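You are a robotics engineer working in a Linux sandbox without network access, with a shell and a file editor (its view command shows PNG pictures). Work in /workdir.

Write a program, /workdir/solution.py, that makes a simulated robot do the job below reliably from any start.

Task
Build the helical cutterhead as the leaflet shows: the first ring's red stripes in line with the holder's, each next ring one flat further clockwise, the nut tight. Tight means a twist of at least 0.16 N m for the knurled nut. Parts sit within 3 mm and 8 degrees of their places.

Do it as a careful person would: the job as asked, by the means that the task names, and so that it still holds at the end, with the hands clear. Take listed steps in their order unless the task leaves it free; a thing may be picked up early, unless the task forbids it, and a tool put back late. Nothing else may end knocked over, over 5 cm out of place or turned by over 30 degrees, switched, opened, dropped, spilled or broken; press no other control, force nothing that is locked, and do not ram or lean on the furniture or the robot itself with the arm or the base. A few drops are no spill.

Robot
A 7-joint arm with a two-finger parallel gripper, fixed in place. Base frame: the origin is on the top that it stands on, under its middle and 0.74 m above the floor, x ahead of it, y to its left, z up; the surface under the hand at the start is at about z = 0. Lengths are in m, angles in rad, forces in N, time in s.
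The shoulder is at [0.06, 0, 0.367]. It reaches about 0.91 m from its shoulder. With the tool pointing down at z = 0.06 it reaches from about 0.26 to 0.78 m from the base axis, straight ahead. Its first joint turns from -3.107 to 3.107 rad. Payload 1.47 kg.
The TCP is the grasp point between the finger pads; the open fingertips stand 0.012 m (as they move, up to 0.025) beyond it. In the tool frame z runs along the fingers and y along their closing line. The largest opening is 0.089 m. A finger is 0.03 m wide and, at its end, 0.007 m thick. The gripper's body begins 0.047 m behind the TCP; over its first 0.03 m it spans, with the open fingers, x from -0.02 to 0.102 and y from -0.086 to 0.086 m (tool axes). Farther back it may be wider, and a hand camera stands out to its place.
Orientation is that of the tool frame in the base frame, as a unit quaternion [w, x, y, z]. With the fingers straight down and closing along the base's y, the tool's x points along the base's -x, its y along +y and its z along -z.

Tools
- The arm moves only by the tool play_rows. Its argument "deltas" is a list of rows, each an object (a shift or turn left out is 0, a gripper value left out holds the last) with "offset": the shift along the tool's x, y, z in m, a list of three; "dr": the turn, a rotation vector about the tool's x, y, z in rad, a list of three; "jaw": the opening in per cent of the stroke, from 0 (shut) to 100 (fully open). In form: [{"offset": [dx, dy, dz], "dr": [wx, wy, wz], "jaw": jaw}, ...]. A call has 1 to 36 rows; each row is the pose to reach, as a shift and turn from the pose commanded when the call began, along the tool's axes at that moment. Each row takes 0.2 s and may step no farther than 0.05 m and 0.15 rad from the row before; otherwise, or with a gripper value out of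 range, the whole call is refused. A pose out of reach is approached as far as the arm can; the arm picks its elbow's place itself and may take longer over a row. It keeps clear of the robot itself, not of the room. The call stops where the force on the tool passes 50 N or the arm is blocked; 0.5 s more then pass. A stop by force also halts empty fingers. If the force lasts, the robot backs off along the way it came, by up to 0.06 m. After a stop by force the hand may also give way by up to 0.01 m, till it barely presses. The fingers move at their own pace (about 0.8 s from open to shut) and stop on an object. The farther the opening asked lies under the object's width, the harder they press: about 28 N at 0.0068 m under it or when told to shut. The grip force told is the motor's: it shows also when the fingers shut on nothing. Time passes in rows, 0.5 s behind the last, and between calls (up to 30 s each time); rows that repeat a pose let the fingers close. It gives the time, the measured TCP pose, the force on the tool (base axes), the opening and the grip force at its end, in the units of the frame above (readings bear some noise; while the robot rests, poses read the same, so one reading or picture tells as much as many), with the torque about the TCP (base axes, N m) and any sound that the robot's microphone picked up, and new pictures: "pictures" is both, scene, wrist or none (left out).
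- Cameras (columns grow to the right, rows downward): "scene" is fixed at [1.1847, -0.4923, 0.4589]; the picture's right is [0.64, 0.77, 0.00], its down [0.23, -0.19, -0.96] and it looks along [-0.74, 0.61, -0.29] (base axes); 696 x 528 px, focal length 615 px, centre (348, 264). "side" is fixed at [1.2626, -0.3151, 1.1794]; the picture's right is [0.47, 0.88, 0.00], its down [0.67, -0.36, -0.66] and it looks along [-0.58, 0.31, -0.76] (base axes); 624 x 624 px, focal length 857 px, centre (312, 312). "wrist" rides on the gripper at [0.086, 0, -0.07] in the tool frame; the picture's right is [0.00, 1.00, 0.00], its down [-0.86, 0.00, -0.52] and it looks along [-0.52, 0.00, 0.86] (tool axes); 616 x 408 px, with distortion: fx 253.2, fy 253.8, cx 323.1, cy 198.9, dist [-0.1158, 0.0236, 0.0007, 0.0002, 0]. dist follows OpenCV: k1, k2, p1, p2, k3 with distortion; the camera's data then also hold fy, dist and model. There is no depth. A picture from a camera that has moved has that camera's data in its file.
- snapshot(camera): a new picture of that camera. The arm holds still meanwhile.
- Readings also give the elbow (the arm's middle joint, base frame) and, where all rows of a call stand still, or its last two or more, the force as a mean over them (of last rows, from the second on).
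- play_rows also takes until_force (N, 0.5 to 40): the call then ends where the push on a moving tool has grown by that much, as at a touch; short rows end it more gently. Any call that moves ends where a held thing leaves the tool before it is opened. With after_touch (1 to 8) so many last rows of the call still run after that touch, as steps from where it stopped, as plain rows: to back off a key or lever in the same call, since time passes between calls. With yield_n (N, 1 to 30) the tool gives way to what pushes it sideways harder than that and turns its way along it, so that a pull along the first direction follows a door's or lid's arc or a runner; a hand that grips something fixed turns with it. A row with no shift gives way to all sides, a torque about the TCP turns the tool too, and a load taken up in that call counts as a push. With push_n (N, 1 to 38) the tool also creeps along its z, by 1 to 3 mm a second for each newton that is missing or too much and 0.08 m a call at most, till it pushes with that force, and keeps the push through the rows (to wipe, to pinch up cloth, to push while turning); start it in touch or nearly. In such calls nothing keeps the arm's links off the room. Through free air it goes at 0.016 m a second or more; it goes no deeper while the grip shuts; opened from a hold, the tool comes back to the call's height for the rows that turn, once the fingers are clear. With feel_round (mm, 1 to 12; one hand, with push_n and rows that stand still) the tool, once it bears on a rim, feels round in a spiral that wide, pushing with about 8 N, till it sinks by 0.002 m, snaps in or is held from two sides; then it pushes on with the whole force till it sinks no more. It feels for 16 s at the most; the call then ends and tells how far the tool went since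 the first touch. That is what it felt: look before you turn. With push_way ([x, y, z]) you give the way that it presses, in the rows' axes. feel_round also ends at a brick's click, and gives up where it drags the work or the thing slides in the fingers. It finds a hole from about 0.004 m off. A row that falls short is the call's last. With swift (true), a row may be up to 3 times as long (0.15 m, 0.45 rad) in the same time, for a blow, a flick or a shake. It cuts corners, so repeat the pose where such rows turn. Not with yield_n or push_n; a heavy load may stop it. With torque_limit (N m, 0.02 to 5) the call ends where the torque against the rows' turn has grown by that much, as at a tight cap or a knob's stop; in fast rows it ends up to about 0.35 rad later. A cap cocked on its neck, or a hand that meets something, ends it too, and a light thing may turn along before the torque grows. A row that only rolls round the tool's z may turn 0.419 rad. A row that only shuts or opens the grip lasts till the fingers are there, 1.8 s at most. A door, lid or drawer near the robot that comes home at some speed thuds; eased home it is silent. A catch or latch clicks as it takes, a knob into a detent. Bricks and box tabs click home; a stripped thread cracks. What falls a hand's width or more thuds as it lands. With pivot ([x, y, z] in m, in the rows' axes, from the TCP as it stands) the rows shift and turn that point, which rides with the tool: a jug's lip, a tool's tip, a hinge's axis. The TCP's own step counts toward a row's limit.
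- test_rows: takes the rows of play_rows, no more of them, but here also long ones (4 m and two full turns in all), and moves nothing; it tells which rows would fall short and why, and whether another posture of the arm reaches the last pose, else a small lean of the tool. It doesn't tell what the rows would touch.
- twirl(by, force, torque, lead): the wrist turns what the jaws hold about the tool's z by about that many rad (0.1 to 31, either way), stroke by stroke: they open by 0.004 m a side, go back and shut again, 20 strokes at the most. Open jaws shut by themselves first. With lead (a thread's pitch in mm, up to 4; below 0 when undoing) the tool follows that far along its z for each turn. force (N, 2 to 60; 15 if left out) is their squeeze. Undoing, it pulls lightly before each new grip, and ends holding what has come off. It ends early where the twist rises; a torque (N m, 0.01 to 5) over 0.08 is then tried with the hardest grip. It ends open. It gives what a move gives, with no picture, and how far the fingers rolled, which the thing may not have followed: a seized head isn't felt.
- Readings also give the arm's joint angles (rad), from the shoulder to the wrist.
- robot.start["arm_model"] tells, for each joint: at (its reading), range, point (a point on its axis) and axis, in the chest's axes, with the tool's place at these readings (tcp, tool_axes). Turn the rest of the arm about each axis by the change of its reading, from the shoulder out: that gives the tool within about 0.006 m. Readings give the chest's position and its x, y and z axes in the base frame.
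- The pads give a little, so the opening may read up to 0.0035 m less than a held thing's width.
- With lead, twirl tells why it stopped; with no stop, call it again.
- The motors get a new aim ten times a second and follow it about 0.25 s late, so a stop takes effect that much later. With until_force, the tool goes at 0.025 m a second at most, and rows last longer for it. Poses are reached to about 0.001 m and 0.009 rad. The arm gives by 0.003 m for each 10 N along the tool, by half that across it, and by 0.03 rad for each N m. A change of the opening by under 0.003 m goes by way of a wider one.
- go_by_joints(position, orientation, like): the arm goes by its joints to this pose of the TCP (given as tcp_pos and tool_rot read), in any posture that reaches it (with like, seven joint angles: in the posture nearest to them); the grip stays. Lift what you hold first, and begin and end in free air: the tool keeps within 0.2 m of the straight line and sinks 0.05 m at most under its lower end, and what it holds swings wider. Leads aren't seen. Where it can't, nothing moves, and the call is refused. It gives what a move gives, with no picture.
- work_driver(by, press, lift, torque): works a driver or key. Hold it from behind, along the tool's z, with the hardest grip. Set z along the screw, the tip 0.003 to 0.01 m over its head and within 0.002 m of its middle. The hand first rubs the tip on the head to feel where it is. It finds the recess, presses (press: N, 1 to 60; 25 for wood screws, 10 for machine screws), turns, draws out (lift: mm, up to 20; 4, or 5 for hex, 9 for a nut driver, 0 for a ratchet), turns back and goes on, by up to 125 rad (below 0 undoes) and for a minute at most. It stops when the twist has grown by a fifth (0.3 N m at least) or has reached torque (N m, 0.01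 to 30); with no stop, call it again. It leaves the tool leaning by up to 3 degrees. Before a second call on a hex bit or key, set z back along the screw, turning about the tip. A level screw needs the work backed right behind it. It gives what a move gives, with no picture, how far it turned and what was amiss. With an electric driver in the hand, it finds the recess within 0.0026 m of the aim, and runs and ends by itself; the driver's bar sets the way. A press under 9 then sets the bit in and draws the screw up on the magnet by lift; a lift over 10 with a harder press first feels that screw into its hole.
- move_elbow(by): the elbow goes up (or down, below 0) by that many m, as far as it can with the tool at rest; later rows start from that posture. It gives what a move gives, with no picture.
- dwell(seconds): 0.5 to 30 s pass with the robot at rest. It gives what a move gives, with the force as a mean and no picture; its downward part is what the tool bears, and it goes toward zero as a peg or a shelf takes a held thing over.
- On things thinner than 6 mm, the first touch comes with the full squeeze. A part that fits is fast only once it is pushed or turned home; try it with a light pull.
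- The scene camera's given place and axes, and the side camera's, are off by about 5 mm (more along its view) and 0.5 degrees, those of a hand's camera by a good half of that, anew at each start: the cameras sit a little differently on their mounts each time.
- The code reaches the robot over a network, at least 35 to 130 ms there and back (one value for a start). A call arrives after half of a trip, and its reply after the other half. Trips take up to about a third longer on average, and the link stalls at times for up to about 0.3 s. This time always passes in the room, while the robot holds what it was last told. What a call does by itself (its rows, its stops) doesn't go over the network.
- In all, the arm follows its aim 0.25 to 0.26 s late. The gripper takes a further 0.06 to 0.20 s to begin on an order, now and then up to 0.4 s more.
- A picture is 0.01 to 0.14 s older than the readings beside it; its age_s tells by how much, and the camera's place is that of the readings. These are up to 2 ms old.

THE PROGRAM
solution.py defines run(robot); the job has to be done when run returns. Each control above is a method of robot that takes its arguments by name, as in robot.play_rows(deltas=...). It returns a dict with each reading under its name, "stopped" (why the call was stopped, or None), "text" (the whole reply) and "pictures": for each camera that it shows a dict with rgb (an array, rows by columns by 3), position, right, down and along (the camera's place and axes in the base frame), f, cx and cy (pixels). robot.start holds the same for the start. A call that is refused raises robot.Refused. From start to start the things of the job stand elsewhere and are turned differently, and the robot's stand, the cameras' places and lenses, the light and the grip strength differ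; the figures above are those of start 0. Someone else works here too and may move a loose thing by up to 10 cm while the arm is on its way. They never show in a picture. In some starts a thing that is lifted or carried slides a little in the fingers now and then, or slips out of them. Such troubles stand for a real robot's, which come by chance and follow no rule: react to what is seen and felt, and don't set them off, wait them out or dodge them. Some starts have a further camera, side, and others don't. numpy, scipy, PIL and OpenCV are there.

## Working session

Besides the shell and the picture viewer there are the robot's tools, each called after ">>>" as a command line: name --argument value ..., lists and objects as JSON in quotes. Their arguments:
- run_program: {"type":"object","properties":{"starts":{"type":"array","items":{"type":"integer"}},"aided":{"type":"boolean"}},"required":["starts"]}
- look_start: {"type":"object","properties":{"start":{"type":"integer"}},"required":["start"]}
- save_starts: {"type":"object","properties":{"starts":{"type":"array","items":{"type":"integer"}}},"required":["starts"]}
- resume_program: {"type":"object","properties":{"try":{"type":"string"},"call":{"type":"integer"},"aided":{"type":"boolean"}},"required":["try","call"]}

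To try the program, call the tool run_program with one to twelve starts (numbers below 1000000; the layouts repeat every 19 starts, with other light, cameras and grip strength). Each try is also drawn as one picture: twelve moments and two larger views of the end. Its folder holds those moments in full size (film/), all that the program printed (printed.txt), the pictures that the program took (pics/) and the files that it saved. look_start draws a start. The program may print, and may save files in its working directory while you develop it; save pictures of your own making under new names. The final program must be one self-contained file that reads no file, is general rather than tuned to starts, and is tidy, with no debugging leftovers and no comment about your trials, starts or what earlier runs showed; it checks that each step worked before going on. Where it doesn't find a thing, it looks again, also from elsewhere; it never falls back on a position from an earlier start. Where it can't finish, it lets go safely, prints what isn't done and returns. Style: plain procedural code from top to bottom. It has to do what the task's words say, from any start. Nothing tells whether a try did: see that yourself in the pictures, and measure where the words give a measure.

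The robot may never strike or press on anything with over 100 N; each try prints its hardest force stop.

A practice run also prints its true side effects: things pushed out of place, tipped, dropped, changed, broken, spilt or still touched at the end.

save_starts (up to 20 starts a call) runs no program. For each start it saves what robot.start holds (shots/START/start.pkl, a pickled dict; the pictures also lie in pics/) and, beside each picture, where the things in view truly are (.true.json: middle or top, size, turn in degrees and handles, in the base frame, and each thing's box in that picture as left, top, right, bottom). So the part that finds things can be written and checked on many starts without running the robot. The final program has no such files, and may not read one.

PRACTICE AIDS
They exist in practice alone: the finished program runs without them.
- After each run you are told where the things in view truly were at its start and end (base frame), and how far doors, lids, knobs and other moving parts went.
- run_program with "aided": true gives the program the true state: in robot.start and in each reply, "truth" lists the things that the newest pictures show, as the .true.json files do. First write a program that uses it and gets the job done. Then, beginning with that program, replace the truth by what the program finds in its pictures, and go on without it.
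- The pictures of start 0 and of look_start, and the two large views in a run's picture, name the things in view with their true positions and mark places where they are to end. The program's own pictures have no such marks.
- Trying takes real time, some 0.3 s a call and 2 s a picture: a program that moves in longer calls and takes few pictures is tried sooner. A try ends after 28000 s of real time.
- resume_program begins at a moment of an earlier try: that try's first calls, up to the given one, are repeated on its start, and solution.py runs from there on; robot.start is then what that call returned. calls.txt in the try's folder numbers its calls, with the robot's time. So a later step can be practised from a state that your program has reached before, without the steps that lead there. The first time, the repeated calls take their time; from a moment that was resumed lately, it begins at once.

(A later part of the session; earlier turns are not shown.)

>>> run_program --starts '[1,7,9,11,17,18]' --aided true

```text
start 1: the program ran to its end; ended at 1606 s after 844 calls; force stops 0; side effects: none; picture: runs/020_start1/film.png
truly, at the start (base frame, m): cutter ring middle [0.36, 0.257, 0.008], turned 65.0 degrees; cutter ring middle [0.336, 0.172, 0.008], turned 72.0 degrees; cutter ring middle [0.172, 0.235, 0.008], turned 165.0 degrees; cutter ring middle [0.332, 0.348, 0.008], turned 109.0 degrees; cutter ring middle [0.24, 0.341, 0.008], turned 11.0 degrees; cutter ring middle [0.173, 0.454, 0.008], turned -46.0 degrees; cutter ring middle [0.308, 0.436, 0.008], turned -179.0 degrees; end collar middle [0.673, 0.355, 0.005], turned 172.0 degrees; ball bearing middle [0.76, 0.257, 0.005], turned -4.0 degrees; bearing housing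 middle [0.489, 0.226, 0.007], turned -48.0 degrees; drive pulley middle [0.655, 0.442, 0.012], turned 152.0 degrees; knurled nut middle [0.771, 0.377, 0.007], turned 107.0 degrees
truly, at the end (base frame, m): cutter ring middle [0.48, 0.34, 0.038], turned 0.0 degrees; cutter ring middle [0.48, 0.34, 0.068], turned 60.0 degrees; cutter ring middle [0.48, 0.34, 0.113], turned 59.0 degrees; cutter ring middle [0.48, 0.34, 0.128], turned -180.0 degrees; cutter ring middle [0.48, 0.34, 0.083], turned 0.0 degrees; cutter ring middle [0.48, 0.34, 0.098], turned -60.0 degrees; cutter ring middle [0.48, 0.34, 0.053], turned -60.0 degrees; end collar middle [0.521, 0.345, 0.038], turned 82.0 degrees; ball bearing middle [0.76, 0.257, 0.005], turned -4.0 degrees; bearing housing middle [0.489, 0.226, 0.007], turned -48.0 degrees; drive pulley middle [0.655, 0.442, 0.012], turned 152.0 degrees; knurled nut middle [0.771, 0.377, 0.007], turned 107.0 degrees; leaflet middle [0.504, 0.599, 0.133], turned -1.0 degrees
Setback: sabotage.
Setback: sabotage.
Setback: the fallen end collar can't be reached.
Setback: the fallen end collar can't be reached.
Setback: the fallen end collar can't be reached.
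Setback: the fallen end collar can't be reached.
Setback: the fallen end collar can't be reached.
Setback: the fallen end collar can't be reached.
Setback: the fallen end collar can't be reached.
Setback: the fallen end collar can't be reached.
Setback: the fallen end collar can't be reached.
Setback: the fallen end collar can't be reached.
Setback: the fallen end collar can't be reached.
Stopped: the end collar couldn't be fitted. Not done: end collar, ball bearing, bearing housing, drive pulley,
real 1117 s, cpu 139 s, robot 1606 s, calls 844

start 7: the program ran to its end; ended at 5949 s after 1149 calls; force stops 0; side effects: none; picture: runs/020_start7/film.png
truly, at the start (base frame, m): cutter ring middle [0.589, 0.165, 0.008], turned 73.0 degrees; cutter ring middle [0.369, 0.06, 0.008], turned 63.0 degrees; cutter ring middle [0.166, 0.199, 0.008], turned 123.0 degrees; cutter ring middle [0.344, 0.236, 0.008], turned -95.0 degrees; cutter ring middle [0.284, 0.122, 0.008], turned -12.0 degrees; cutter ring middle [0.144, 0.329, 0.008], turned -93.0 degrees; cutter ring middle [0.244, 0.284, 0.008], turned 179.0 degrees; end collar middle [0.713, 0.125, 0.005], turned -36.0 degrees; ball bearing middle [0.455, 0.067, 0.005], turned 105.0 degrees; bearing housing middle [0.653, 0.333, 0.007], turned -45.0 degrees; drive pulley middle [0.764, 0.331, 0.012], turned -163.0 degrees; knurled nut middle [0.54, 0.359, 0.007], turned 29.0 degrees; leaflet middle [0.493, 0.511, 0.133], turned 2.0 degrees
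truly, at the end (base frame, m): cutter ring middle [0.48, 0.24, 0.038], turned -180.0 degrees; cutter ring middle [0.48, 0.24, 0.083], turned -178.0 degrees; cutter ring middle [0.48, 0.24, 0.113], turned 62.0 degrees; cutter ring middle [0.48, 0.24, 0.128], turned -177.0 degrees; cutter ring middle [0.48, 0.24, 0.053], turned -59.0 degrees; cutter ring middle [0.48, 0.24, 0.098], turned -58.0 degrees; cutter ring middle [0.48, 0.24, 0.068], turned 61.0 degrees; end collar middle [0.48, 0.24, 0.14], turned 26.0 degrees; ball bearing middle [0.48, 0.24, 0.15], turned 108.0 degrees; bearing housing middle [0.481, 0.24, 0.152], turned -107.0 degrees; drive pulley middle [0.48, 0.24, 0.167], turned -12.0 degrees; knurled nut middle [0.48, 0.239, 0.186], turned -160.0 degrees; leaflet middle [0.493, 0.511, 0.133], turned 2.0 degrees
Setback: sabotage.
Setback: the cutter ring isn't where it was seen.
Setback: sabotage.
Setback: sabotage.
Setback: sabotage.
Setback: sabotage.
Setback: sabotage.
Setback: the knurled nut isn't where it was seen.
Setback: the knurled nut isn't where it was seen.
Setback: the nut doesn't get tight.
Setback: the nut doesn't get tight.
Setback: the nut doesn't get tight.
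Setback: the nut doesn't get tight.
Setback: the nut doesn't get tight.
Setback: the nut doesn't get tight.
Setback: the nut doesn't get tight.
Setback: the nut doesn't get tight.
Setback: the nut doesn't get tight.
Stopped: the knurled nut couldn't be fitted. Not done: knurled nut.
real 10271 s, cpu 99 s, robot 5949 s, calls 1149

start 9: the program ran to its end; ended at 4008 s after 2141 calls; force stops 0; side effects: none; picture: runs/020_start9/film.png
truly, at the start (base frame, m): cutter ring middle [0.462, 0.079, 0.008], turned -111.0 degrees; cutter ring middle [0.29, 0.002, 0.008], turned -11.0 degrees; cutter ring middle [0.166, 0.082, 0.008], turned 105.0 degrees; cutter ring middle [0.32, 0.285, 0.008], turned -48.0 degrees; cutter ring middle [0.176, 0.218, 0.008], turned 137.0 degrees; cutter ring middle [0.149, 0.431, 0.008], turned 93.0 degrees; cutter ring middle [0.282, 0.373, 0.008], turned -87.0 degrees; end collar middle [0.61, 0.261, 0.005], turned -69.0 degrees; ball bearing middle [0.714, 0.25, 0.005], turned 62.0 degrees; bearing housing middle [0.496, 0.36, 0.007], turned -162.0 degrees; drive pulley middle [0.612, 0.126, 0.012], turned 149.0 degrees; knurled nut middle [0.702, 0.328, 0.007], turned -78.0 degrees; leaflet middle [0.464, 0.521, 0.133], turned 0.0 degrees
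truly, at the end (base frame, m): cutter ring middle [0.48, 0.24, 0.038], turned 0.0 degrees; cutter ring middle [0.48, 0.24, 0.068], turned 60.0 degrees; cutter ring middle [0.48, 0.24, 0.113], turned 60.0 degrees; cutter ring middle [0.48, 0.24, 0.128], turned 0.0 degrees; cutter ring middle [0.48, 0.24, 0.098], turned 119.0 degrees; cutter ring middle [0.48, 0.24, 0.083], turned 0.0 degrees; cutter ring middle [0.48, 0.24, 0.053], turned -63.0 degrees; end collar middle [0.48, 0.24, 0.14], turned -102.0 degrees; ball bearing middle [0.48, 0.24, 0.15], turned 140.0 degrees; bearing housing middle [0.481, 0.24, 0.152], turned -59.0 degrees; drive pulley middle [0.539, -0.014, 0.025], turned 88.0 degrees; knurled nut middle [0.702, 0.328, 0.007], turned -78.0 degrees; leaflet middle [0.464, 0.521, 0.133], turned 0.0 degrees
Setback: sabotage.
Setback: sabotage.
Setback: sabotage.
Setback: sabotage.
Setback: sabotage.
Setback: the fingers didn't close on the drive pulley.
Setback: the fingers didn't close on the drive pulley.
Setback: the fingers didn't close on the drive pulley.
Setback: the fingers didn't close on the drive pulley.
Setback: the fingers didn't close on the drive pulley.
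Setback: the fingers didn't close on the drive pulley.
Setback: the fallen drive pulley can't be reached.
Setback: the fingers didn't close on the drive pulley.
Setback: the fingers didn't close on the drive pulley.
Setback: the fallen drive pulley can't be reached.
Setback: the fingers didn't close on the drive pulley.
Stopped: the drive pulley couldn't be fitted. Not done: drive pulley, knurled nut.
real 2690 s, cpu 366 s, robot 4008 s, calls 2141

start 11: the program ran to its end; ended at 2123 s after 1076 calls; force stops 0; side effects: ch collar was dropped, not set down; ch nut was dropped, not set down; ch ring4 was dropped, not set down; picture: runs/020_start11/film.png
truly, at the start (base frame, m): cutter ring middle [0.407, 0.113, 0.008], turned 177.0 degrees; cutter ring middle [0.396, -0.045, 0.008], turned 1.0 degrees; cutter ring middle [0.223, 0.083, 0.008], turned 137.0 degrees; cutter ring middle [0.581, 0.271, 0.008], turned 22.0 degrees; cutter ring middle [0.321, 0.06, 0.008], turned -19.0 degrees; cutter ring middle [0.244, 0.219, 0.008], turned -134.0 degrees; cutter ring middle [0.35, 0.213, 0.008], turned -64.0 degrees; end collar middle [0.706, 0.009, 0.005], turned -20.0 degrees; ball bearing middle [0.729, 0.173, 0.005], turned -105.0 degrees; bearing housing middle [0.576, 0.043, 0.007], turned 166.0 degrees; drive pulley middle [0.779, -0.099, 0.012], turned 19.0 degrees; knurled nut middle [0.684, 0.09, 0.007], turned 5.0 degrees
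truly, at the end (base frame, m): cutter ring middle [0.53, 0.14, 0.038], turned -180.0 degrees; cutter ring middle [0.53, 0.14, 0.083], turned 0.0 degrees; cutter ring middle [0.53, 0.14, 0.113], turned 60.0 degrees; cutter ring middle [0.53, 0.14, 0.128], turned -180.0 degrees; cutter ring middle [0.53, 0.14, 0.068], turned 60.0 degrees; cutter ring middle [0.53, 0.14, 0.098], turned 120.0 degrees; cutter ring middle [0.53, 0.14, 0.053], turned -60.0 degrees; end collar middle [0.53, 0.14, 0.14], turned 31.0 degrees; ball bearing middle [0.53, 0.14, 0.15], turned 117.0 degrees; bearing housing middle [0.531, 0.14, 0.152], turned 118.0 degrees; drive pulley middle [0.53, 0.14, 0.167], turned 0.0 degrees; knurled nut middle [0.53, 0.14, 0.186], turned 53.0 degrees; leaflet middle [0.514, 0.421, 0.133], turned 1.0 degrees
Setback: the cutter ring isn't where it was seen.
Setback: sabotage.
Setback: sabotage.
Setback: sabotage.
Setback: sabotage.
Setback: sabotage.
Setback: sabotage.
The cutterhead is built.
real 1545 s, cpu 121 s, robot 2122 s, calls 1076

start 17: the program ran to its end; ended at 3696 s after 1934 calls; force stops 0; side effects: ch pulley on the floor; picture: runs/020_start17/film.png
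truly, at the start (base frame, m): cutter ring middle [0.41, 0.114, 0.008], turned 109.0 degrees; cutter ring middle [0.351, -0.051, 0.008], turned 51.0 degrees; cutter ring middle [0.238, -0.032, 0.008], turned 145.0 degrees; cutter ring middle [0.486, 0.252, 0.008], turned -65.0 degrees; cutter ring middle [0.325, 0.052, 0.008], turned -28.0 degrees; cutter ring middle [0.195, 0.331, 0.008], turned -115.0 degrees; cutter ring middle [0.336, 0.23, 0.008], turned 153.0 degrees; end collar middle [0.733, -0.008, 0.005], turned -142.0 degrees; ball bearing middle [0.71, 0.244, 0.005], turned 148.0 degrees; bearing housing middle [0.74, 0.106, 0.007], turned -41.0 degrees; drive pulley middle [0.877, 0.064, 0.012], turned -108.0 degrees; knurled nut middle [0.647, 0.245, 0.007], turned 22.0 degrees
truly, at the end (base frame, m): cutter ring middle [0.53, 0.14, 0.128], turned 180.0 degrees; cutter ring middle [0.53, 0.14, 0.083], turned -180.0 degrees; cutter ring middle [0.53, 0.14, 0.098], turned 120.0 degrees; cutter ring middle [0.53, 0.14, 0.038], turned 0.0 degrees; cutter ring middle [0.53, 0.14, 0.068], turned 60.0 degrees; cutter ring middle [0.53, 0.14, 0.113], turned -120.0 degrees; cutter ring middle [0.53, 0.14, 0.053], turned 120.0 degrees; end collar middle [0.53, 0.14, 0.14], turned -92.0 degrees; ball bearing middle [0.53, 0.14, 0.15], turned 151.0 degrees; bearing housing middle [0.531, 0.14, 0.152], turned -119.0 degrees; drive pulley middle [0.601, 0.032, -0.728], turned 118.0 degrees; knurled nut middle [0.647, 0.245, 0.007], turned 22.0 degrees; leaflet middle [0.516, 0.41, 0.133], turned -1.0 degrees
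Setback: sabotage.
Setback: the cutter ring isn't where it was seen.
Setback: sabotage.
Setback: sabotage.
Setback: sabotage.
Setback: sabotage.
Setback: the fallen drive pulley can't be reached.
Setback: the fallen drive pulley can't be reached.
Setback: the fallen drive pulley can't be reached.
Setback: the fallen drive pulley can't be reached.
A view is left out: stopped in row 5: the arm was blocked (arm near the robot's body); the commanded pose is n
Setback: the fallen drive pulley can't be reached.
Setback: the fallen drive pulley can't be reached.
A view is left out: stopped in row 5: the arm was blocked (arm near the robot's body); the commanded pose is n
Setback: the fallen drive pulley can't be reached.
Setback: the fallen drive pulley can't be reached.
Setback: the fallen drive pulley can't be reached.
Setback: the fallen drive pulley can't be reached.
Setback: the fallen drive pulley can't be reached.
Stopped: the drive pulley couldn't be fitted. Not done: drive pulley, knurled nut.
real 2451 s, cpu 298 s, robot 3696 s, calls 1934

start 18: the program ran to its end; ended at 3055 s after 1067 calls; force stops 0; side effects: none; picture: runs/020_start18/film.png
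truly, at the start (base frame, m): cutter ring middle [0.559, 0.06, 0.008], turned -166.0 degrees; cutter ring middle [0.357, 0.053, 0.008], turned 25.0 degrees; cutter ring middle [0.206, 0.255, 0.008], turned 156.0 degrees; cutter ring middle [0.444, 0.455, 0.008], turned -165.0 degrees; cutter ring middle [0.257, 0.337, 0.008], turned 2.0 degrees; cutter ring middle [0.12, 0.331, 0.008], turned 62.0 degrees; cutter ring middle [0.344, 0.437, 0.008], turned 180.0 degrees; end collar middle [0.675, 0.028, 0.005], turned -135.0 degrees; ball bearing middle [0.674, 0.349, 0.005], turned 144.0 degrees; bearing housing middle [0.591, 0.261, 0.007], turned -34.0 degrees; drive pulley middle [0.737, 0.442, 0.012], turned 91.0 degrees; knurled nut middle [0.681, 0.188, 0.007], turned -150.0 degrees
truly, at the end (base frame, m): cutter ring middle [0.48, 0.34, 0.098], turned -58.0 degrees; cutter ring middle [0.48, 0.34, 0.113], turned 62.0 degrees; cutter ring middle [0.48, 0.34, 0.083], turned -179.0 degrees; cutter ring middle [0.48, 0.34, 0.038], turned -179.0 degrees; cutter ring middle [0.48, 0.34, 0.068], turned -119.0 degrees; cutter ring middle [0.48, 0.34, 0.128], turned 2.0 degrees; cutter ring middle [0.48, 0.34, 0.053], turned 121.0 degrees; end collar middle [0.48, 0.34, 0.14], turned -161.0 degrees; ball bearing middle [0.48, 0.34, 0.15], turned 154.0 degrees; bearing housing middle [0.481, 0.34, 0.152], turned 4.0 degrees; drive pulley middle [0.48, 0.34, 0.167], turned -12.0 degrees; knurled nut middle [0.48, 0.339, 0.186], turned 14.0 degrees; leaflet middle [0.487, 0.621, 0.133], turned 1.0 degrees
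Setback: stopped in row 17: the held thing left the tool; the commanded pose is now the measured one.
Setback: stopped in row 2: the held thing left the tool; the commanded pose is now the measured one.
Setback: stopped in row 12: the held thing left the tool; the commanded pose is now the measured one.
Setback: stopped in row 16: the held thing left the tool; the commanded pose is now the measured one.
Setback: sabotage.
Setback: the end collar isn't where it was seen.
Setback: the end collar isn't where it was seen.
Setback: stopped in row 3: the held thing left the tool; the commanded pose is now the measured one.
Setback: sabotage.
Setback: sabotage.
Setback: sabotage.
Setback: sabotage.
Setback: the knurled nut doesn't go on the shaft.
Setback: the knurled nut doesn't go on the shaft.
Setback: the knurled nut doesn't go on the shaft.
Setback: the knurled nut isn't where it was seen.
Setback: the knurled nut doesn't go on the shaft.
Setback: the knurled nut doesn't go on the shaft.
Setback: the knurled nut isn't where it was seen.
Setback: the knurled nut isn't where it was seen.
Setback: the nut doesn't get tight.
Setback: the nut doesn't get tight.
Setback: the nut doesn't get tight.
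Stopped: the knurled nut couldn't be fitted. Not done: knurled nut.
real 3945 s, cpu 77 s, robot 3055 s, calls 1067
```

```bash
cd /workdir; grep -n -A70 "SABOTAGE knurled" runs/020_start7/dev.txt | grep -v -E "elbow|row 1 \[" | cut -c1-220 | head -70
```

```text
202:SABOTAGE knurled nut edge
203-Setback: sabotage.
204-[830 1433s] setback F [-0.2  0.1  0.4] w 0.0410
205-[832 1434s] tangled [0.365, 0.62, -0.192, 2.197, 2.587, 0.71, -2.812] F [0.3 0.4 0.2] w 0.0489
206-[834 1439s] untangled [0.236, -0.436, 0.007, 2.29, 0.009, 0.988, -0.012] F [ 0.7 -0.1  0.1] w 0.0489
207-[838 1444s] hover knurled nut [619.1 150.    0.4] yaw 0 score 0.73 tl 0 rel -0.00 lean 0.26 err [-1.9  1.  -8.1] tilt 90
208-[842 1449s] pre F [-0.2  0.4 -0.4] w 0.0404
209-Setback: the knurled nut isn't where it was seen.
210-[842 1449s] setback F [-0.2  0.4 -0.4] w 0.0404
211-[848 1457s] hover knurled nut [619.1 149.7   0.4] yaw 0 score 0.73 tl 0 rel -0.00 lean 0.26 err [-1.9  0.7 -8.1] tilt 90
212-[852 1462s] pre F [-0.1  0.  -0.2] w 0.0403
213-Setback: the knurled nut isn't where it was seen.
214-[852 1462s] setback F [-0.1  0.  -0.2] w 0.0403
215-[870 1491s] looked [619.1 149.7   0. ] [np.float64(0.86)] F [ 0.3  1.  -0.5] w 0.0883
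216-[870 1491s] stray knurled nut [615.7 145.1  14.9] yaw 33 score 0.86 tl 88 rel -0.00 lean 0.26 err [ 0.1 -0.3  0.1] tilt 90
217-[887 1521s] hover knurled nut [537.3 108.1   0.4] yaw 0 score 1.00 tl 0 rel 0.00 lean 0.26 err [ 0.3  0.1 -0.1] tilt 180
218-[891 1525s] pre knurled nut [537.  107.7   0.4] yaw 0 score 0.97 tl 0 rel -0.05 lean 0.00 err [ 0.  -0.3 -0.1] tilt 180
219-[895 1530s] grip knurled nut [536.6 107.    0.4] yaw 0 score 0.87 tl 0 rel -0.05 lean 0.00 err [-0.4  0.  -0.1] tilt 180
220-[899 1536s] held knurled nut [478.1 241.8 213.8] yaw 20 score 0.87 tl 0 rel -0.00 lean 0.00 err [ 0.1 -0.2  0.3] tilt 180
221-[902 1539s] down -0.0015 F [-0.8 -0.4 -0.9] w 0.0294
222-[903 1579s] twirl 12.008 None F [0.  0.7 0.5] w 0.0447
223-[905 1630s] twirl 12.008 None F [ 0.7 -0.1  0. ] w 0.0447
224-[907 1679s] twirl 12.008 None F [-0.2  0.8  0.3] w 0.0447
225-[909 1728s] twirl 12.008 None F [-0.7  0.5 -0.2] w 0.0447
226-[911 1778s] twirl 12.008 None F [ 0.9 -0.9  0. ] w 0.0447
227-[913 1828s] twirl 12.008 None F [ 0.5  0.8 -0.1] w 0.0447
228-[915 1871s] twirl 12.008 None F [-0.1 -0.5  0.4] w 0.0447
229-[917 1920s] twirl 12.008 None F [-0.3  0.3 -0.6] w 0.0447
230-[919 1969s] twirl 12.008 None F [-0.4  0.3 -1.5] w 0.0447
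231-[921 2019s] twirl 12.008 None F [-0.4 -0.4 -0.4] w 0.0447
232-Setback: the nut doesn't get tight.
233-[922 2020s] setback F [0.8 0.5 0.9] w 0.0447
234-[927 2024s] seat knurled nut [480.2 239.9 179.1] yaw 0 score 0.77 tl 0 rel -0.68 lean 0.00 err [ 1.2 -0.1 -0.4] tilt 180
235-[931 2078s] twirl 12.008 None F [0.2 0.2 0.4] w 0.0447
236-[933 2120s] twirl 12.008 None F [-0.1  0.2  0.5] w 0.0447
237-[935 2170s] twirl 12.008 None F [ 0.3 -0.2 -0.4] w 0.0447
238-[937 2218s] twirl 12.008 None F [0.5 0.4 0.2] w 0.0447
239-[939 2268s] twirl 12.008 None F [-0.7 -0.8 -0.5] w 0.0447
240-[941 2318s] twirl 12.008 None F [ 0.2 -0.2  0. ] w 0.0447
241-[943 2368s] twirl 12.008 None F [ 0.3 -0.8  0. ] w 0.0447
242-[945 2409s] twirl 12.008 None F [-0.1 -0.8 -0.3] w 0.0447
243-[947 2458s] twirl 12.008 None F [ 0.  -0.5 -0.7] w 0.0447
244-[949 2508s] twirl 12.008 None F [0.4 0.2 0.4] w 0.0447
245-Setback: the nut doesn't get tight.
246-[950 2508s] setback F [ 0.7 -0.6 -0.5] w 0.0447
247-[955 2512s] seat knurled nut [480.2 239.9 181.1] yaw 0 score 0.80 tl 0 rel -1.37 lean 0.00 err [ 1.2 -0.1  1.6] tilt 180
248-[959 2564s] twirl 12.008 None F [ 0.2  0.  -0.3] w 0.0447
249-[961 2614s] twirl 12.008 None F [-0.2  0.1 -1.4] w 0.0447
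250-[963 2664s] twirl 12.008 None F [ 0.1  0.2 -0.4] w 0.0447
251-[965 2706s] twirl 12.008 None F [0.  1.2 0. ] w 0.0447
252-[967 2756s] twirl 12.008 None F [-0.5  0.6  0.5] w 0.0447
253-[969 2807s] twirl 12.008 None F [ 0.9 -0.8  0.4] w 0.0447
254-[971 2857s] twirl 12.008 None F [ 1.5  0.5 -0.6] w 0.0447
255-[973 2907s] twirl 12.008 None F [-0.1  0.4 -0.5] w 0.0447
256-[975 2949s] twirl 12.008 None F [-0.9  0.9 -0.2] w 0.0447
257-[977 2998s] twirl 12.008 None F [-0.2 -0.1  0.4] w 0.0447
258-Setback: the nut doesn't get tight.
259-[978 2999s] setback F [ 0.5  0.3 -0.5] w 0.0447
260-[983 3003s] seat knurled nut [480.2 239.9 177.6] yaw 0 score 0.88 tl 0 rel -2.05 lean 0.00 err [ 0.2 -0.1 -1.9] tilt 180
261-[987 3056s] twirl 12.008 None F [-0.2  0.8 -0.6] w 0.0448
262-[989 3106s] twirl 12.008 None F [-0.5  0.2  0.4] w 0.0448
263-[991 3156s] twirl 12.008 None F [-0.3 -0.6 -0.4] w 0.0448
264-[993 3205s] twirl 12.008 None F [ 0.   0.4 -0.3] w 0.0448
265-[995 3247s] twirl 12.008 None F [ 0.2 -1.2 -0.3] w 0.0448
266-[997 3296s] twirl 12.008 None F [ 0.2 -0.2 -0.2] w 0.0448
267-[999 3345s] twirl 12.008 None F [ 0.1  0.9 -0.7] w 0.0448
268-[1001 3394s] twirl 12.008 None F [0.2 0.5 0.3] w 0.0448
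269-[1003 3444s] twirl 12.008 None F [ 0.6 -0.4 -0.3] w 0.0448
270-[1005 3486s] twirl 12.008 None F [1.7 0.  0. ] w 0.0448
271-Setback: the nut doesn't get tight.
```

```bash
cd /workdir && grep -n -A170 "SABOTAGE knurled" runs/020_start18/dev.txt | grep -v -E "elbow|row 1 \[" | cut -c1-200 | head -130;  grep -n -A30 "SABOTAGE knurled" runs/020_start11/dev.txt | grep -v -E "elbow|row 1 \[" | cut -c1-200
```

```text
200:SABOTAGE knurled nut edge
201-Setback: sabotage.
202-[726 1224s] setback F [ 0.7  0.7 -0.7] w 0.0408
203-[732 1231s] hover knurled nut [577.   91.5   0.2] yaw 0 score 0.69 tl 0 rel 0.00 lean 0.26 err [-3.   0.5 -8.3] tilt 90
204-[736 1237s] pre knurled nut [578.1  89.9   0.2] yaw 0 score 0.65 tl 0 rel -0.00 lean 0.00 err [-1.9 -1.1 -8.3] tilt 90
205-[740 1242s] grip knurled nut [581.2  89.9   0.2] yaw 0 score 0.73 tl 0 rel 0.00 lean 0.00 err [ 1.2 -0.1 -8.3] tilt 90
206-[744 1248s] held knurled nut [479.  340.6 216. ] yaw 29 score 0.71 tl 0 rel -0.00 lean 0.00 err [ 2.   0.6 -7.5] tilt 90
207-[749 1255s] press 0.0075 push [-1.  -0.7  7.1] F [-1.2 -1.   6.5] w 0.0291
208-[753 1259s] press 0.0074 push [-2.1 -2.5  8. ] F [-2.2 -1.3  6.6] w 0.0291
209-[757 1264s] press 0.0072 push [-1.1 -0.1  7.5] F [-1.9 -0.4  7.3] w 0.0291
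210-[758 1265s] down 0.0054 F [0.2 0.8 0.3] w 0.0291
211-Setback: the knurled nut doesn't go on the shaft.
212-[758 1265s] setback F [0.2 0.8 0.3] w 0.0291
213-[768 1281s] hover knurled nut [469.  200.1   0.2] yaw 0 score 0.70 tl 0 rel 0.00 lean 0.26 err [ 1.   3.1 -8.3] tilt 90
214-[772 1286s] pre knurled nut [468.3 196.8   0.2] yaw 0 score 0.66 tl 0 rel 0.07 lean 0.00 err [ 0.3 -0.2 -8.3] tilt 90
215-[776 1292s] grip knurled nut [470.6 198.    0.2] yaw 0 score 0.73 tl 0 rel 0.07 lean 0.00 err [ 1.6  1.  -8.3] tilt 90
216-[780 1298s] held knurled nut [479.5 340.6 216.2] yaw 9 score 0.75 tl 0 rel -0.00 lean 0.00 err [ 1.5  0.6 -8.3] tilt 90
217-[785 1304s] press 0.0070 push [-1.5 -0.1  5.6] F [-2.6  0.1  4.6] w 0.0293
218-[789 1309s] press 0.0073 push [-2.8 -1.3  9. ] F [-2.8 -1.1  7.9] w 0.0293
219-[793 1314s] press 0.0072 push [-2.2 -1.2  6. ] F [-1.3 -1.9  5.8] w 0.0293
220-[794 1315s] down 0.0052 F [ 0.8 -0.2  1.3] w 0.0293
221-Setback: the knurled nut doesn't go on the shaft.
222-[794 1315s] setback F [ 0.8 -0.2  1.3] w 0.0293
223-[804 1330s] hover knurled nut [327.9 341.7   0.2] yaw 0 score 0.70 tl 0 rel -0.00 lean 0.26 err [-1.1  2.7 -8.3] tilt 90
224-[808 1335s] pre knurled nut [328.9 338.9   0.2] yaw 0 score 0.68 tl 0 rel -0.03 lean 0.00 err [-0.1 -0.1 -8.3] tilt 90
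225-[812 1340s] grip knurled nut [330.7 340.6   0.2] yaw 0 score 0.70 tl 0 rel -0.03 lean 0.00 err [ 1.7  0.6 -8.3] tilt 90
226-[816 1348s] held knurled nut [480.3 342.4 212.6] yaw -11 score 0.73 tl 0 rel -0.00 lean 0.00 err [ 1.3  1.4 -7.9] tilt 91
227-[821 1354s] press 0.0073 push [-1.9 -0.1  8.2] F [-2.1  0.9  7.6] w 0.0291
228-[825 1358s] press 0.0077 push [-2.5 -2.2  8.1] F [-1.7 -1.8  6.8] w 0.0291
229-[829 1363s] press 0.0073 push [-2.4 -2.   8. ] F [-2.1 -1.7  6.9] w 0.0291
230-[830 1364s] down 0.0054 F [0.5 0.2 0.7] w 0.0291
231-Setback: the knurled nut doesn't go on the shaft.
232-[830 1364s] setback F [0.5 0.2 0.7] w 0.0291
233-[840 1379s] hover knurled nut [466.2 197.6   0.2] yaw 0 score 0.68 tl 0 rel 0.00 lean 0.26 err [-2.8  0.6 -8.3] tilt 90
234-[844 1384s] pre F [-1.1 -0.2 -1. ] w 0.0404
235-Setback: the knurled nut isn't where it was seen.
236-[844 1384s] setback F [-1.1 -0.2 -1. ] w 0.0404
237-[850 1391s] hover knurled nut [466.2 197.    0.2] yaw 0 score 0.70 tl 0 rel 0.00 lean 0.26 err [-2.8 -0.  -8.3] tilt 90
238-[854 1396s] pre knurled nut [467.5 196.3   0.2] yaw 0 score 0.65 tl 0 rel 0.07 lean 0.00 err [-1.5 -0.7 -8.3] tilt 90
239-[858 1402s] grip knurled nut [471.3 197.1   0.2] yaw 0 score 0.75 tl 0 rel 0.07 lean 0.00 err [ 2.3  1.1 -8.3] tilt 90
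240-[862 1408s] held knurled nut [477.6 341.1 217.1] yaw 9 score 0.74 tl 0 rel -0.00 lean 0.00 err [ 1.6  1.  -7.4] tilt 90
241-[867 1414s] press 0.0071 push [-1.7 -0.8  7.2] F [-1.8 -0.6  6.8] w 0.0292
242-[871 1418s] press 0.0072 push [-0.4 -0.8  6.9] F [-0.3 -1.1  6.5] w 0.0292
243-[875 1423s] press 0.0073 push [-1.   0.3  5.7] F [-0.5  0.2  5.1] w 0.0292
244-[876 1424s] down 0.0052 F [-0.3 -0.1  1. ] w 0.0292
245-Setback: the knurled nut doesn't go on the shaft.
246-[876 1424s] setback F [-0.3 -0.1  1. ] w 0.0292
250-[887 1440s] hover knurled nut [328.  340.4   0.2] yaw 0 score 0.72 tl 0 rel -0.00 lean 0.26 err [-1.   2.4 -8.3] tilt 90
251-[891 1446s] pre knurled nut [328.5 337.3   0.2] yaw 0 score 0.68 tl 0 rel -0.03 lean 0.00 err [-0.5 -0.7 -8.3] tilt 90
252-[895 1451s] grip knurled nut [330.1 339.4   0.2] yaw 0 score 0.73 tl 0 rel -0.03 lean 0.00 err [ 1.1  1.4 -8.3] tilt 90
253-[899 1459s] held knurled nut [477.9 340.2 218. ] yaw -11 score 0.73 tl 0 rel -0.00 lean 0.00 err [ 1.9  1.1 -7.5] tilt 90
254-[904 1465s] press 0.0075 push [-2.4 -1.3  7.8] F [-1.8 -2.   7.2] w 0.0290
255-[908 1470s] press 0.0072 push [-2.  -0.2  7.5] F [-1.7 -1.2  7.5] w 0.0290
256-[912 1475s] press 0.0075 push [-2.6 -1.3  8. ] F [-2.7 -1.7  6.9] w 0.0290
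257-[913 1475s] down 0.0052 F [-0.1  0.2  0.7] w 0.0290
258-Setback: the knurled nut doesn't go on the shaft.
259-[913 1475s] setback F [-0.1  0.2  0.7] w 0.0290
260-[923 1490s] hover knurled nut [464.5 197.8   0.2] yaw 0 score 0.70 tl 0 rel -0.00 lean 0.26 err [-2.5  0.8 -8.3] tilt 90
261-[927 1496s] pre F [0.6 0.5 0.3] w 0.0406
262-Setback: the knurled nut isn't where it was seen.
263-[927 1496s] setback F [0.6 0.5 0.3] w 0.0406
264-[933 1503s] hover knurled nut [464.3 196.9   0.2] yaw 0 score 0.70 tl 0 rel -0.00 lean 0.26 err [-2.7 -0.1 -8.3] tilt 90
265-[937 1508s] pre F [ 1.  -0.2 -0.7] w 0.0401
266-Setback: the knurled nut isn't where it was seen.
267-[937 1508s] setback F [ 1.  -0.2 -0.7] w 0.0401
268-[955 1538s] looked [464.3 196.9   0. ] [np.float64(0.89)] F [ 0.8  0.1 -0.3] w 0.0884
269-[955 1538s] stray knurled nut [460.9 194.   15.4] yaw 26 score 0.89 tl 90 rel 0.00 lean 0.26 err [-0.2 -0.1  0.4] tilt 90
273-[973 1570s] hover knurled nut [516.2 119.5   0.2] yaw 0 score 1.00 tl 0 rel -0.00 lean 0.26 err [ 0.2 -0.5 -0.3] tilt 180
274-[977 1575s] pre knurled nut [516.1 119.5   0.2] yaw 0 score 0.98 tl 0 rel -0.08 lean 0.00 err [ 0.1 -0.5 -0.3] tilt 180
275-[981 1580s] grip knurled nut [516.1 118.7   0.2] yaw 0 score 0.89 tl 0 rel -0.08 lean 0.00 err [ 0.1 -0.3 -0.3] tilt 180
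276-[985 1586s] held knurled nut [480.5 339.3 216.3] yaw 29 score 0.93 tl 0 rel -0.00 lean 0.00 err [-0.5  0.3 -0.2] tilt 180
277-[988 1590s] down -0.0017 F [ 0.   0.3 -1. ] w 0.0295
278-[989 1631s] twirl 12.008 None F [ 0.3 -0.3 -0.1] w 0.0448
279-[991 1681s] twirl 12.008 None F [-0.1  0.2 -0.5] w 0.0448
280-[993 1731s] twirl 12.008 None F [-0.8  0.3 -0.4] w 0.0448
281-[995 1780s] twirl 12.008 None F [0.3 0.2 0.1] w 0.0448
282-[997 1830s] twirl 12.008 None F [ 0.   0.4 -1.1] w 0.0448
283-[999 1880s] twirl 12.008 None F [0.2 0.3 0.4] w 0.0448
284-[1001 1922s] twirl 12.008 None F [-0.1 -0.2  0.4] w 0.0448
285-[1003 1971s] twirl 12.008 None F [-0.3  0.5  0. ] w 0.0448
286-[1005 2021s] twirl 12.008 None F [ 0.7  0.5 -0.9] w 0.0448
287-[1007 2071s] twirl 12.008 None F [1.2 0.3 1. ] w 0.0448
288-Setback: the nut doesn't get tight.
289-[1008 2072s] setback F [-1.2  0.3  0. ] w 0.0448
290-[1013 2076s] seat knurled nut [480.  339.8 179.9] yaw -0 score 0.82 tl 0 rel -0.66 lean 0.00 err [0.  0.8 0.4] tilt 180
291-[1017 2130s] twirl 12.008 None F [-0.2  0.6 -0.2] w 0.0447
292-[1019 2171s] twirl 12.008 None F [-0.5 -0.2 -0.3] w 0.0447
293-[1021 2220s] twirl 12.008 None F [-0.7  0.1 -0.5] w 0.0447
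294-[1023 2270s] twirl 12.008 None F [0.3 0.5 0.2] w 0.0447
295-[1025 2320s] twirl 12.008 None F [-0.6 -0.1  0.8] w 0.0447
296-[1027 2370s] twirl 12.008 None F [ 0.2 -0.3  0.2] w 0.0447
297-[1029 2412s] twirl 12.008 None F [-0.3  1.1 -0.4] w 0.0447
298-[1031 2461s] twirl 12.008 None F [-0.2 -0.9  0.1] w 0.0447
299-[1033 2512s] twirl 12.008 None F [-1.1  0.6  0.1] w 0.0447
300-[1035 2562s] twirl 12.008 None F [-0.9  0.2 -0.8] w 0.0447
301-Setback: the nut doesn't get tight.
302-[1036 2563s] setback F [0.5 0.7 0.2] w 0.0447
303-[1041 2567s] seat knurled nut [480.  339.8 178.1] yaw -0 score 0.77 tl 0 rel -0.86 lean 0.00 err [ 0.   0.8 -1.4] tilt 180
304-[1045 2620s] twirl 12.008 None F [-0.5  0.5  0.6] w 0.0448
305-[1047 2662s] twirl 12.008 None F [-0.4  0.   0.4] w 0.0448
306-[1049 2710s] twirl 12.008 None F [0.6 0.1 0.1] w 0.0448
307-[1051 2760s] twirl 12.008 None F [-0.3  0.2  0.3] w 0.0448
308-[1053 2810s] twirl 12.008 None F [ 0.4  0.6 -0.3] w 0.0448
309-[1055 2860s] twirl 12.008 None F [ 0.  -0.5 -0.5] w 0.0448
310-[1057 2902s] twirl 12.008 None F [ 0.6  0.2 -0.2] w 0.0448
311-[1059 2951s] twirl 12.008 None F [ 0.4  0.  -0.2] w 0.0448
312-[1061 3001s] twirl 12.008 None F [ 0.3 -0.9 -0.2] w 0.0448
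313-[1063 3051s] twirl 12.008 None F [0.  0.3 0.4] w 0.0448
314-Setback: the nut doesn't get tight.
315-[1064 3052s] setback F [ 0.   0.4 -0.9] w 0.0448
316-Stopped: the knurled nut couldn't be fitted. Not done: knurled nut.
317-real 3945 s, cpu 77 s, robot 3055 s, calls 1067
253:SABOTAGE knurled nut drop
254-   [967] text: heard: thud [0.382, 0.265, -0.18, 1.733, 0.051, 1.15, -0.058]
255-Setback: sabotage.
256-[968 1764s] setback F [ 0.  -0.1 -0.6] w 0.0002
266-[1021 1878s] looked [592.4 120.2   0. ] [np.float64(0.86)] F [-0.6  0.3  0.5] w 0.0887
267-[1021 1878s] stray knurled nut [593.  120.3  15.2] yaw -135 score 0.86 tl 2 rel 0.00 lean 0.26 err [-0.1  0.2 -1.3] tilt 0
277-[1041 1912s] hover knurled nut [529.   -0.3   0.2] yaw 0 score 1.00 tl 0 rel 0.00 lean 0.26 err [ 0.  -0.3 -0.3] tilt 0
278-[1045 1917s] pre knurled nut [529.   -0.2   0.2] yaw 0 score 0.98 tl 0 rel 0.00 lean 0.00 err [-0.  -0.2 -0.3] tilt 0
279-[1049 1922s] grip knurled nut [528.6   0.1   0.2] yaw 0 score 0.90 tl 0 rel 0.00 lean 0.00 err [-0.4  0.1 -0.3] tilt 0
280-[1053 1928s] held knurled nut [528.5 140.9 214.5] yaw 17 score 0.87 tl 0 rel 0.00 lean 0.00 err [-0.5  0.9  0. ] tilt 0
281-[1058 1934s] press 0.0013 push [ 2.6 -1.5  2.5] F [ 0.9 -1.6  1.7] w 0.0301
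282-[1060 1935s] down -0.0007 F [-0.5  1.9  1.9] w 0.0301
283-[1061 1976s] twirl 12.008 None F [-1.   0.2  0.2] w 0.0453
```

```bash
cd /workdir && f(){ grep -n -A$3 "SABOTAGE $2" runs/020_start$1/dev.txt | grep -v -E "elbow|row 1 \[" | cut -c1-190 | sed 's/np.float64//g'; echo; }; f 1 end 22; f 9 drive 50; f 17 drive 16; grep -h -E "SABOT|stray|tangled" runs/020_start{1,7,11,18}/dev.txt | cut -c1-170
```

```text
106:SABOTAGE end collar drop
107-   [411] text: heard: thud [0.911, 0.393, -0.337, 1.573, 0.14, 1.199, -0.093]
108-Setback: sabotage.
109-[412 726s] setback F [ 0.5 -0.5 -0.3] w 0.0000
113-[444 791s] track [-5.6 -1.3 -0.5] 0.003 [0.412, 0.117, -0.271, 2.293, 0.278, -0.014, -0.23]
114-[445 792s] track [-6.  -1.  -0.5] 0.003 [0.414, 0.117, -0.271, 2.295, 0.276, -0.017, -0.229]
115-[459 820s] looked [526.  344.5   0. ] [(0.86)] F [ 0.  -0.2  0. ] w 0.0885
116-[459 820s] stray end collar [525.5 343.3  37.8] yaw -8 score 0.86 tl 91 rel 0.00 lean 0.26 err [-0.5 -1.  -0.3] tilt 90
117-Setback: the fallen end collar can't be reached.
118-[459 820s] setback F [ 0.  -0.2  0. ] w 0.0885
125-[507 915s] looked [526.  344.5   0. ] [(0.86)] F [-0.8  0.8  0.3] w 0.0885
126-[507 915s] stray end collar [525.9 343.7  38.8] yaw -9 score 0.86 tl 91 rel 0.00 lean 0.26 err [-0.  -0.5  0.7] tilt 90
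127-Setback: the fallen end collar can't be reached.
128-[507 915s] setback F [-0.8  0.8  0.3] w 0.0885

171:SABOTAGE drive pulley edge
172-Setback: sabotage.
173-[787 1382s] setback F [-0.1  0.2  0.1] w 0.0609
183-[835 1474s] looked [540. -20.   0.] [(0.56)] F [ 0.1  0.3 -0.4] w 0.0887
184-[849 1501s] looked [524.7 209.7   0. ] [(0.56)] F [-0.4  0.2  0.8] w 0.0887
188-[864 1528s] looked [434.7 209.7   0. ] [(0.56)] F [-0.4 -0.1  0.4] w 0.0887
189-[878 1555s] looked [524.7 269.7   0. ] [(0.56), (0.62)] F [-0.3  0.2  0.5] w 0.0887
190-[885 1572s] track [-5.3  0.1  0.4] 0.006 [0.761, -0.667, -0.456, 2.855, -0.705, 0.326, 0.497]
197-[894 1584s] looked [434.7 269.7   0. ] [(0.56), (0.62), (0.63)] F [ 0.2 -0.1  0.9] w 0.0887
198-[899 1597s] looked [771.3 632.6   0. ] [(0.56), (0.62), (0.63), (0.61)] F [-1.  -0.1 -0.9] w 0.0887
199-[899 1597s] stray drive pulley [480.1 262.2  34.6] yaw 92 score 0.63 tl 88 rel 0.00 lean 0.75 err [-59.3 288.2   9.9] tilt 90 yaw 3.8
200-Setback: the fingers didn't close on the drive pulley.
201-[904 1608s] setback F [ 5.   2.7 -0.4] w 0.0392
205-[950 1699s] looked [480.5 279.4   0. ] [(0.64)] F [ 0.   0.7 -0.7] w 0.0888
206-[964 1726s] looked [524.7 269.7   0. ] [(0.64), (0.6)] F [ 0.3 -0.8  0.5] w 0.0888
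213-[980 1756s] looked [434.7 269.7   0. ] [(0.64), (0.6), (0.62)] F [ 0.9 -1.   0.1] w 0.0888
214-[994 1782s] looked [524.7 209.7   0. ] [(0.64), (0.6), (0.62)] F [ 0.2  0.5 -0.4] w 0.0888
218-[1009 1809s] looked [434.7 209.7   0. ] [(0.64), (0.6), (0.62)] F [-0.8 -0.4  0.5] w 0.0888
219-[1023 1838s] looked [528. -15.   0.] [(0.64), (0.6), (0.62), (0.58)] F [0.6 0.7 0.3] w 0.0888
220-[1028 1852s] looked [771.3 632.6   0. ] [(0.64), (0.6), (0.62), (0.58), (0.6)] F [ 0.6 -0.1 -0.1] w 0.0888
221-[1028 1852s] stray drive pulley [485.  263.9  37.9] yaw 90 score 0.64 tl 90 rel 0.00 lean 0.75 err [-54.  289.9  12.9] tilt 90 yaw 1.8

208:SABOTAGE drive pulley drop
209-   [820] text: heard: thud [0.311, 0.199, -0.138, 1.822, 0.033, 1.121, -0.03]
210-   [821] text: heard: thud, thud [0.311, 0.199, -0.138, 1.822, 0.033, 1.121, -0.03]
211-Setback: sabotage.
212-[821 1497s] setback F [ 0.3 -0.1 -0.8] w 0.0005

SABOTAGE cutter ring edge
[299 528s] stray cutter ring [511.5 124.   26.4] yaw 15 score 0.73 tl 90 rel -0.00 lean 0.26 err [-0.3  0.   0.4] tilt 90 yaw 89.4
[330 582s] stray cutter ring [535.5  20.3  -0.6] yaw 22 score 0.74 tl 4 rel 0.00 lean 0.26 err [ 0.  -0.5 -1.1] tilt 180 yaw -70.8
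[362 644s] stray cutter ring [512.7 120.1  26. ] yaw -165 score 0.73 tl 91 rel 0.00 lean 0.26 err [ 0.   0.  -0.1] tilt 90 yaw 89.6
SABOTAGE end collar drop
[459 820s] stray end collar [525.5 343.3  37.8] yaw -8 score 0.86 tl 91 rel 0.00 lean 0.26 err [-0.5 -1.  -0.3] tilt 90
[507 915s] stray end collar [525.9 343.7  38.8] yaw -9 score 0.86 tl 91 rel 0.00 lean 0.26 err [-0.  -0.5  0.7] tilt 90
[525 946s] stray end collar [525.4 343.8  38.3] yaw -8 score 0.87 tl 91 rel 0.00 lean 0.26 err [-0.5 -0.5  0.2] tilt 90
[572 1041s] stray end collar [525.9 343.8  38.3] yaw -8 score 0.87 tl 91 rel 0.00 lean 0.26 err [-0.  -0.5  0.2] tilt 90
[618 1142s] stray end collar [515.5 345.2  37.7] yaw -8 score 0.85 tl 90 rel 0.00 lean 0.26 err [-0.5 -0.5 -0.3] tilt 90
[636 1175s] stray end collar [525.4 343.3  38.3] yaw -8 score 0.86 tl 91 rel 0.00 lean 0.26 err [-0.5 -1.   0.2] tilt 90
[682 1270s] stray end collar [525.9 343.3  38.9] yaw -8 score 0.85 tl 93 rel 0.00 lean 0.26 err [-0.  -1.   0.7] tilt 90
[728 1366s] stray end collar [525.4 343.2  38.8] yaw -9 score 0.84 tl 91 rel 0.00 lean 0.26 err [-0.5 -1.   0.7] tilt 90
[746 1401s] stray end collar [515.6 344.8  38.1] yaw -9 score 0.86 tl 89 rel 0.00 lean 0.26 err [-0.5 -1.   0.2] tilt 90
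[787 1488s] tangled [-0.176, 0.497, 0.555, 2.325, -2.735, 0.288, 2.477] F [0.  0.5 0.5] w 0.0885
[789 1495s] untangled [0.463, -0.435, 0.009, 2.288, 0.003, 0.99, -0.002] F [0.1 0.1 0.1] w 0.0885
[794 1502s] stray end collar [515.6 345.3  38.1] yaw -9 score 0.85 tl 89 rel 0.00 lean 0.26 err [-0.5 -0.5  0.2] tilt 90
[841 1600s] stray end collar [515.5 345.2  38.1] yaw -8 score 0.86 tl 89 rel 0.00 lean 0.26 err [-0.5 -0.5  0.2] tilt 90
SABOTAGE cutter ring edge
[304 544s] tangled [1.663, -0.777, -1.901, 2.885, -2.646, 0.625, 1.836] F [0.2 0.8 0. ] w 0.0884
[306 548s] untangled [0.267, -0.433, 0.007, 2.29, 0.009, 0.988, -0.01] F [1.2 0.7 0.4] w 0.0884
[354 638s] stray cutter ring [548.8   9.7  25.8] yaw -179 score 0.73 tl 89 rel 0.00 lean 0.26 err [ 0.3 -0.5 -0.1] tilt 90 yaw -89.5
SABOTAGE end collar drop
[458 816s] stray end collar [557.3 207.    9.1] yaw -1 score 0.82 tl 26 rel 0.00 lean 0.26 err [-0.5 -0.  -0.4] tilt 27
SABOTAGE ball bearing drop
SABOTAGE bearing housing edge
[569 983s] tangled [0.312, 0.595, -0.178, 2.248, 2.592, 0.738, -2.845] F [ 0.8 -0.4  0. ] w 0.0703
[571 988s] untangled [0.209, -0.438, 0.007, 2.292, 0.007, 0.984, -0.007] F [ 0.6  0.  -0.7] w 0.0703
[618 1081s] stray bearing housing [605.6 124.8  25.3] yaw 31 score 0.78 tl 89 rel -0.00 lean 0.26 err [ 0.6  0.4 -0.6] tilt 90
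[647 1132s] stray bearing housing [525.8  89.    0.9] yaw -13 score 0.75 tl 2 rel -0.00 lean 0.26 err [ 0.  -0.   0.9] tilt 180
[678 1191s] stray bearing housing [534.3  -7.9  25.3] yaw -1 score 0.82 tl 89 rel 0.00 lean 0.26 err [ 1.2 -0.  -0.6] tilt 90
SABOTAGE drive pulley drop
SABOTAGE knurled nut edge
[832 1434s] tangled [0.365, 0.62, -0.192, 2.197, 2.587, 0.71, -2.812] F [0.3 0.4 0.2] w 0.0489
[834 1439s] untangled [0.236, -0.436, 0.007, 2.29, 0.009, 0.988, -0.012] F [ 0.7 -0.1  0.1] w 0.0489
[870 1491s] stray knurled nut [615.7 145.1  14.9] yaw 33 score 0.86 tl 88 rel -0.00 lean 0.26 err [ 0.1 -0.3  0.1] tilt 90
SABOTAGE cutter ring drop
[179 304s] tangled [1.611, -0.592, -1.744, 3.061, -1.623, 0.583, 0.648] F [ 0.2  1.5 -1.7] w 0.0521
[181 308s] untangled [0.45, -0.435, 0.016, 2.286, 0.012, 0.993, -0.009] F [ 0.5  0.7 -1. ] w 0.0521
[292 538s] stray cutter ring [583.9 223.7   0.1] yaw -175 score 0.73 tl 2 rel 0.00 lean 0.26 err [-0.4 -0.3 -0.4] tilt 180 yaw -8.8
[317 584s] stray cutter ring [389.3 229.8  -0.8] yaw 16 score 0.73 tl 6 rel 0.00 lean 0.26 err [-1.   0.  -1.4] tilt 180 yaw 33.0
[347 640s] stray cutter ring [530.6 -67.   25.2] yaw -8 score 0.72 tl 90 rel 0.00 lean 0.26 err [ 0.  -0.   0.2] tilt 90 yaw 89.3
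SABOTAGE end collar drop
[452 843s] stray end collar [572.8 108.7  15.3] yaw -16 score 0.82 tl 2 rel 0.00 lean 0.26 err [ 0.  -0.3 -0.7] tilt 0
SABOTAGE ball bearing drop
SABOTAGE bearing housing edge
[619 1132s] stray bearing housing [ 538.6 -112.    25.8] yaw -14 score 0.81 tl 91 rel 0.00 lean 0.26 err [-0.2  0.7 -0.4] tilt 90
[650 1189s] stray bearing housing [535.7 -10.5   1.2] yaw 0 score 0.75 tl 3 rel 0.00 lean 0.26 err [0.  0.5 1.2] tilt 180
[680 1248s] stray bearing housing [ 525.4 -110.1   25.5] yaw -13 score 0.82 tl 89 rel 0.00 lean 0.26 err [ 1.2  0.3 -0.3] tilt 90
SABOTAGE drive pulley flip
[847 1556s] stray drive pulley [ 503.9 -107.7   -4.3] yaw 73 score 0.80 tl 1 rel 0.00 lean 0.26 err [ 0.  -0.5 -4.3] tilt 180 yaw -178.5
[871 1597s] stray drive pulley [398.  -90.   -4.8] yaw -2 score 0.77 tl 2 rel 0.00 lean 0.26 err [-0.5 -0.  -4.8] tilt 180 yaw 103.8
[916 1682s] stray drive pulley [ 503.4 -117.9   24.9] yaw 165 score 0.57 tl 91 rel 0.00 lean 0.26 err [ 0.  -0.  -0.3] tilt 90 yaw -89.8
SABOTAGE knurled nut drop
[1021 1878s] stray knurled nut [593.  120.3  15.2] yaw -135 score 0.86 tl 2 rel 0.00 lean 0.26 err [-0.1  0.2 -1.3] tilt 0
SABOTAGE cutter ring edge
SABOTAGE end collar drop
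[324 542s] stray end collar [509.  272.6   7.8] yaw -96 score 0.85 tl 22 rel 0.00 lean 0.26 err [ 0.8 -0.2 -0.6] tilt 22
SABOTAGE ball bearing drop
SABOTAGE bearing housing drop
SABOTAGE drive pulley flip
[586 970s] stray drive pulley [494.2 132.3  -4.3] yaw 137 score 0.79 tl 1 rel 0.00 lean 0.26 err [-0.  -0.5 -4.3] tilt 180 yaw 3.1
[612 1013s] stray drive pulley [387.9 110.1  -4.2] yaw 18 score 0.79 tl 5 rel 0.00 lean 0.26 err [-1.  -0.5 -4.3] tilt 180 yaw -113.8
[657 1103s] stray drive pulley [494.6 142.2  26. ] yaw -161 score 0.59 tl 91 rel 0.00 lean 0.26 err [0.  0.  0.7] tilt 90 yaw 89.6
SABOTAGE knurled nut edge
[955 1538s] stray knurled nut [460.9 194.   15.4] yaw 26 score 0.89 tl 90 rel 0.00 lean 0.26 err [-0.2 -0.1  0.4] tilt 90
```

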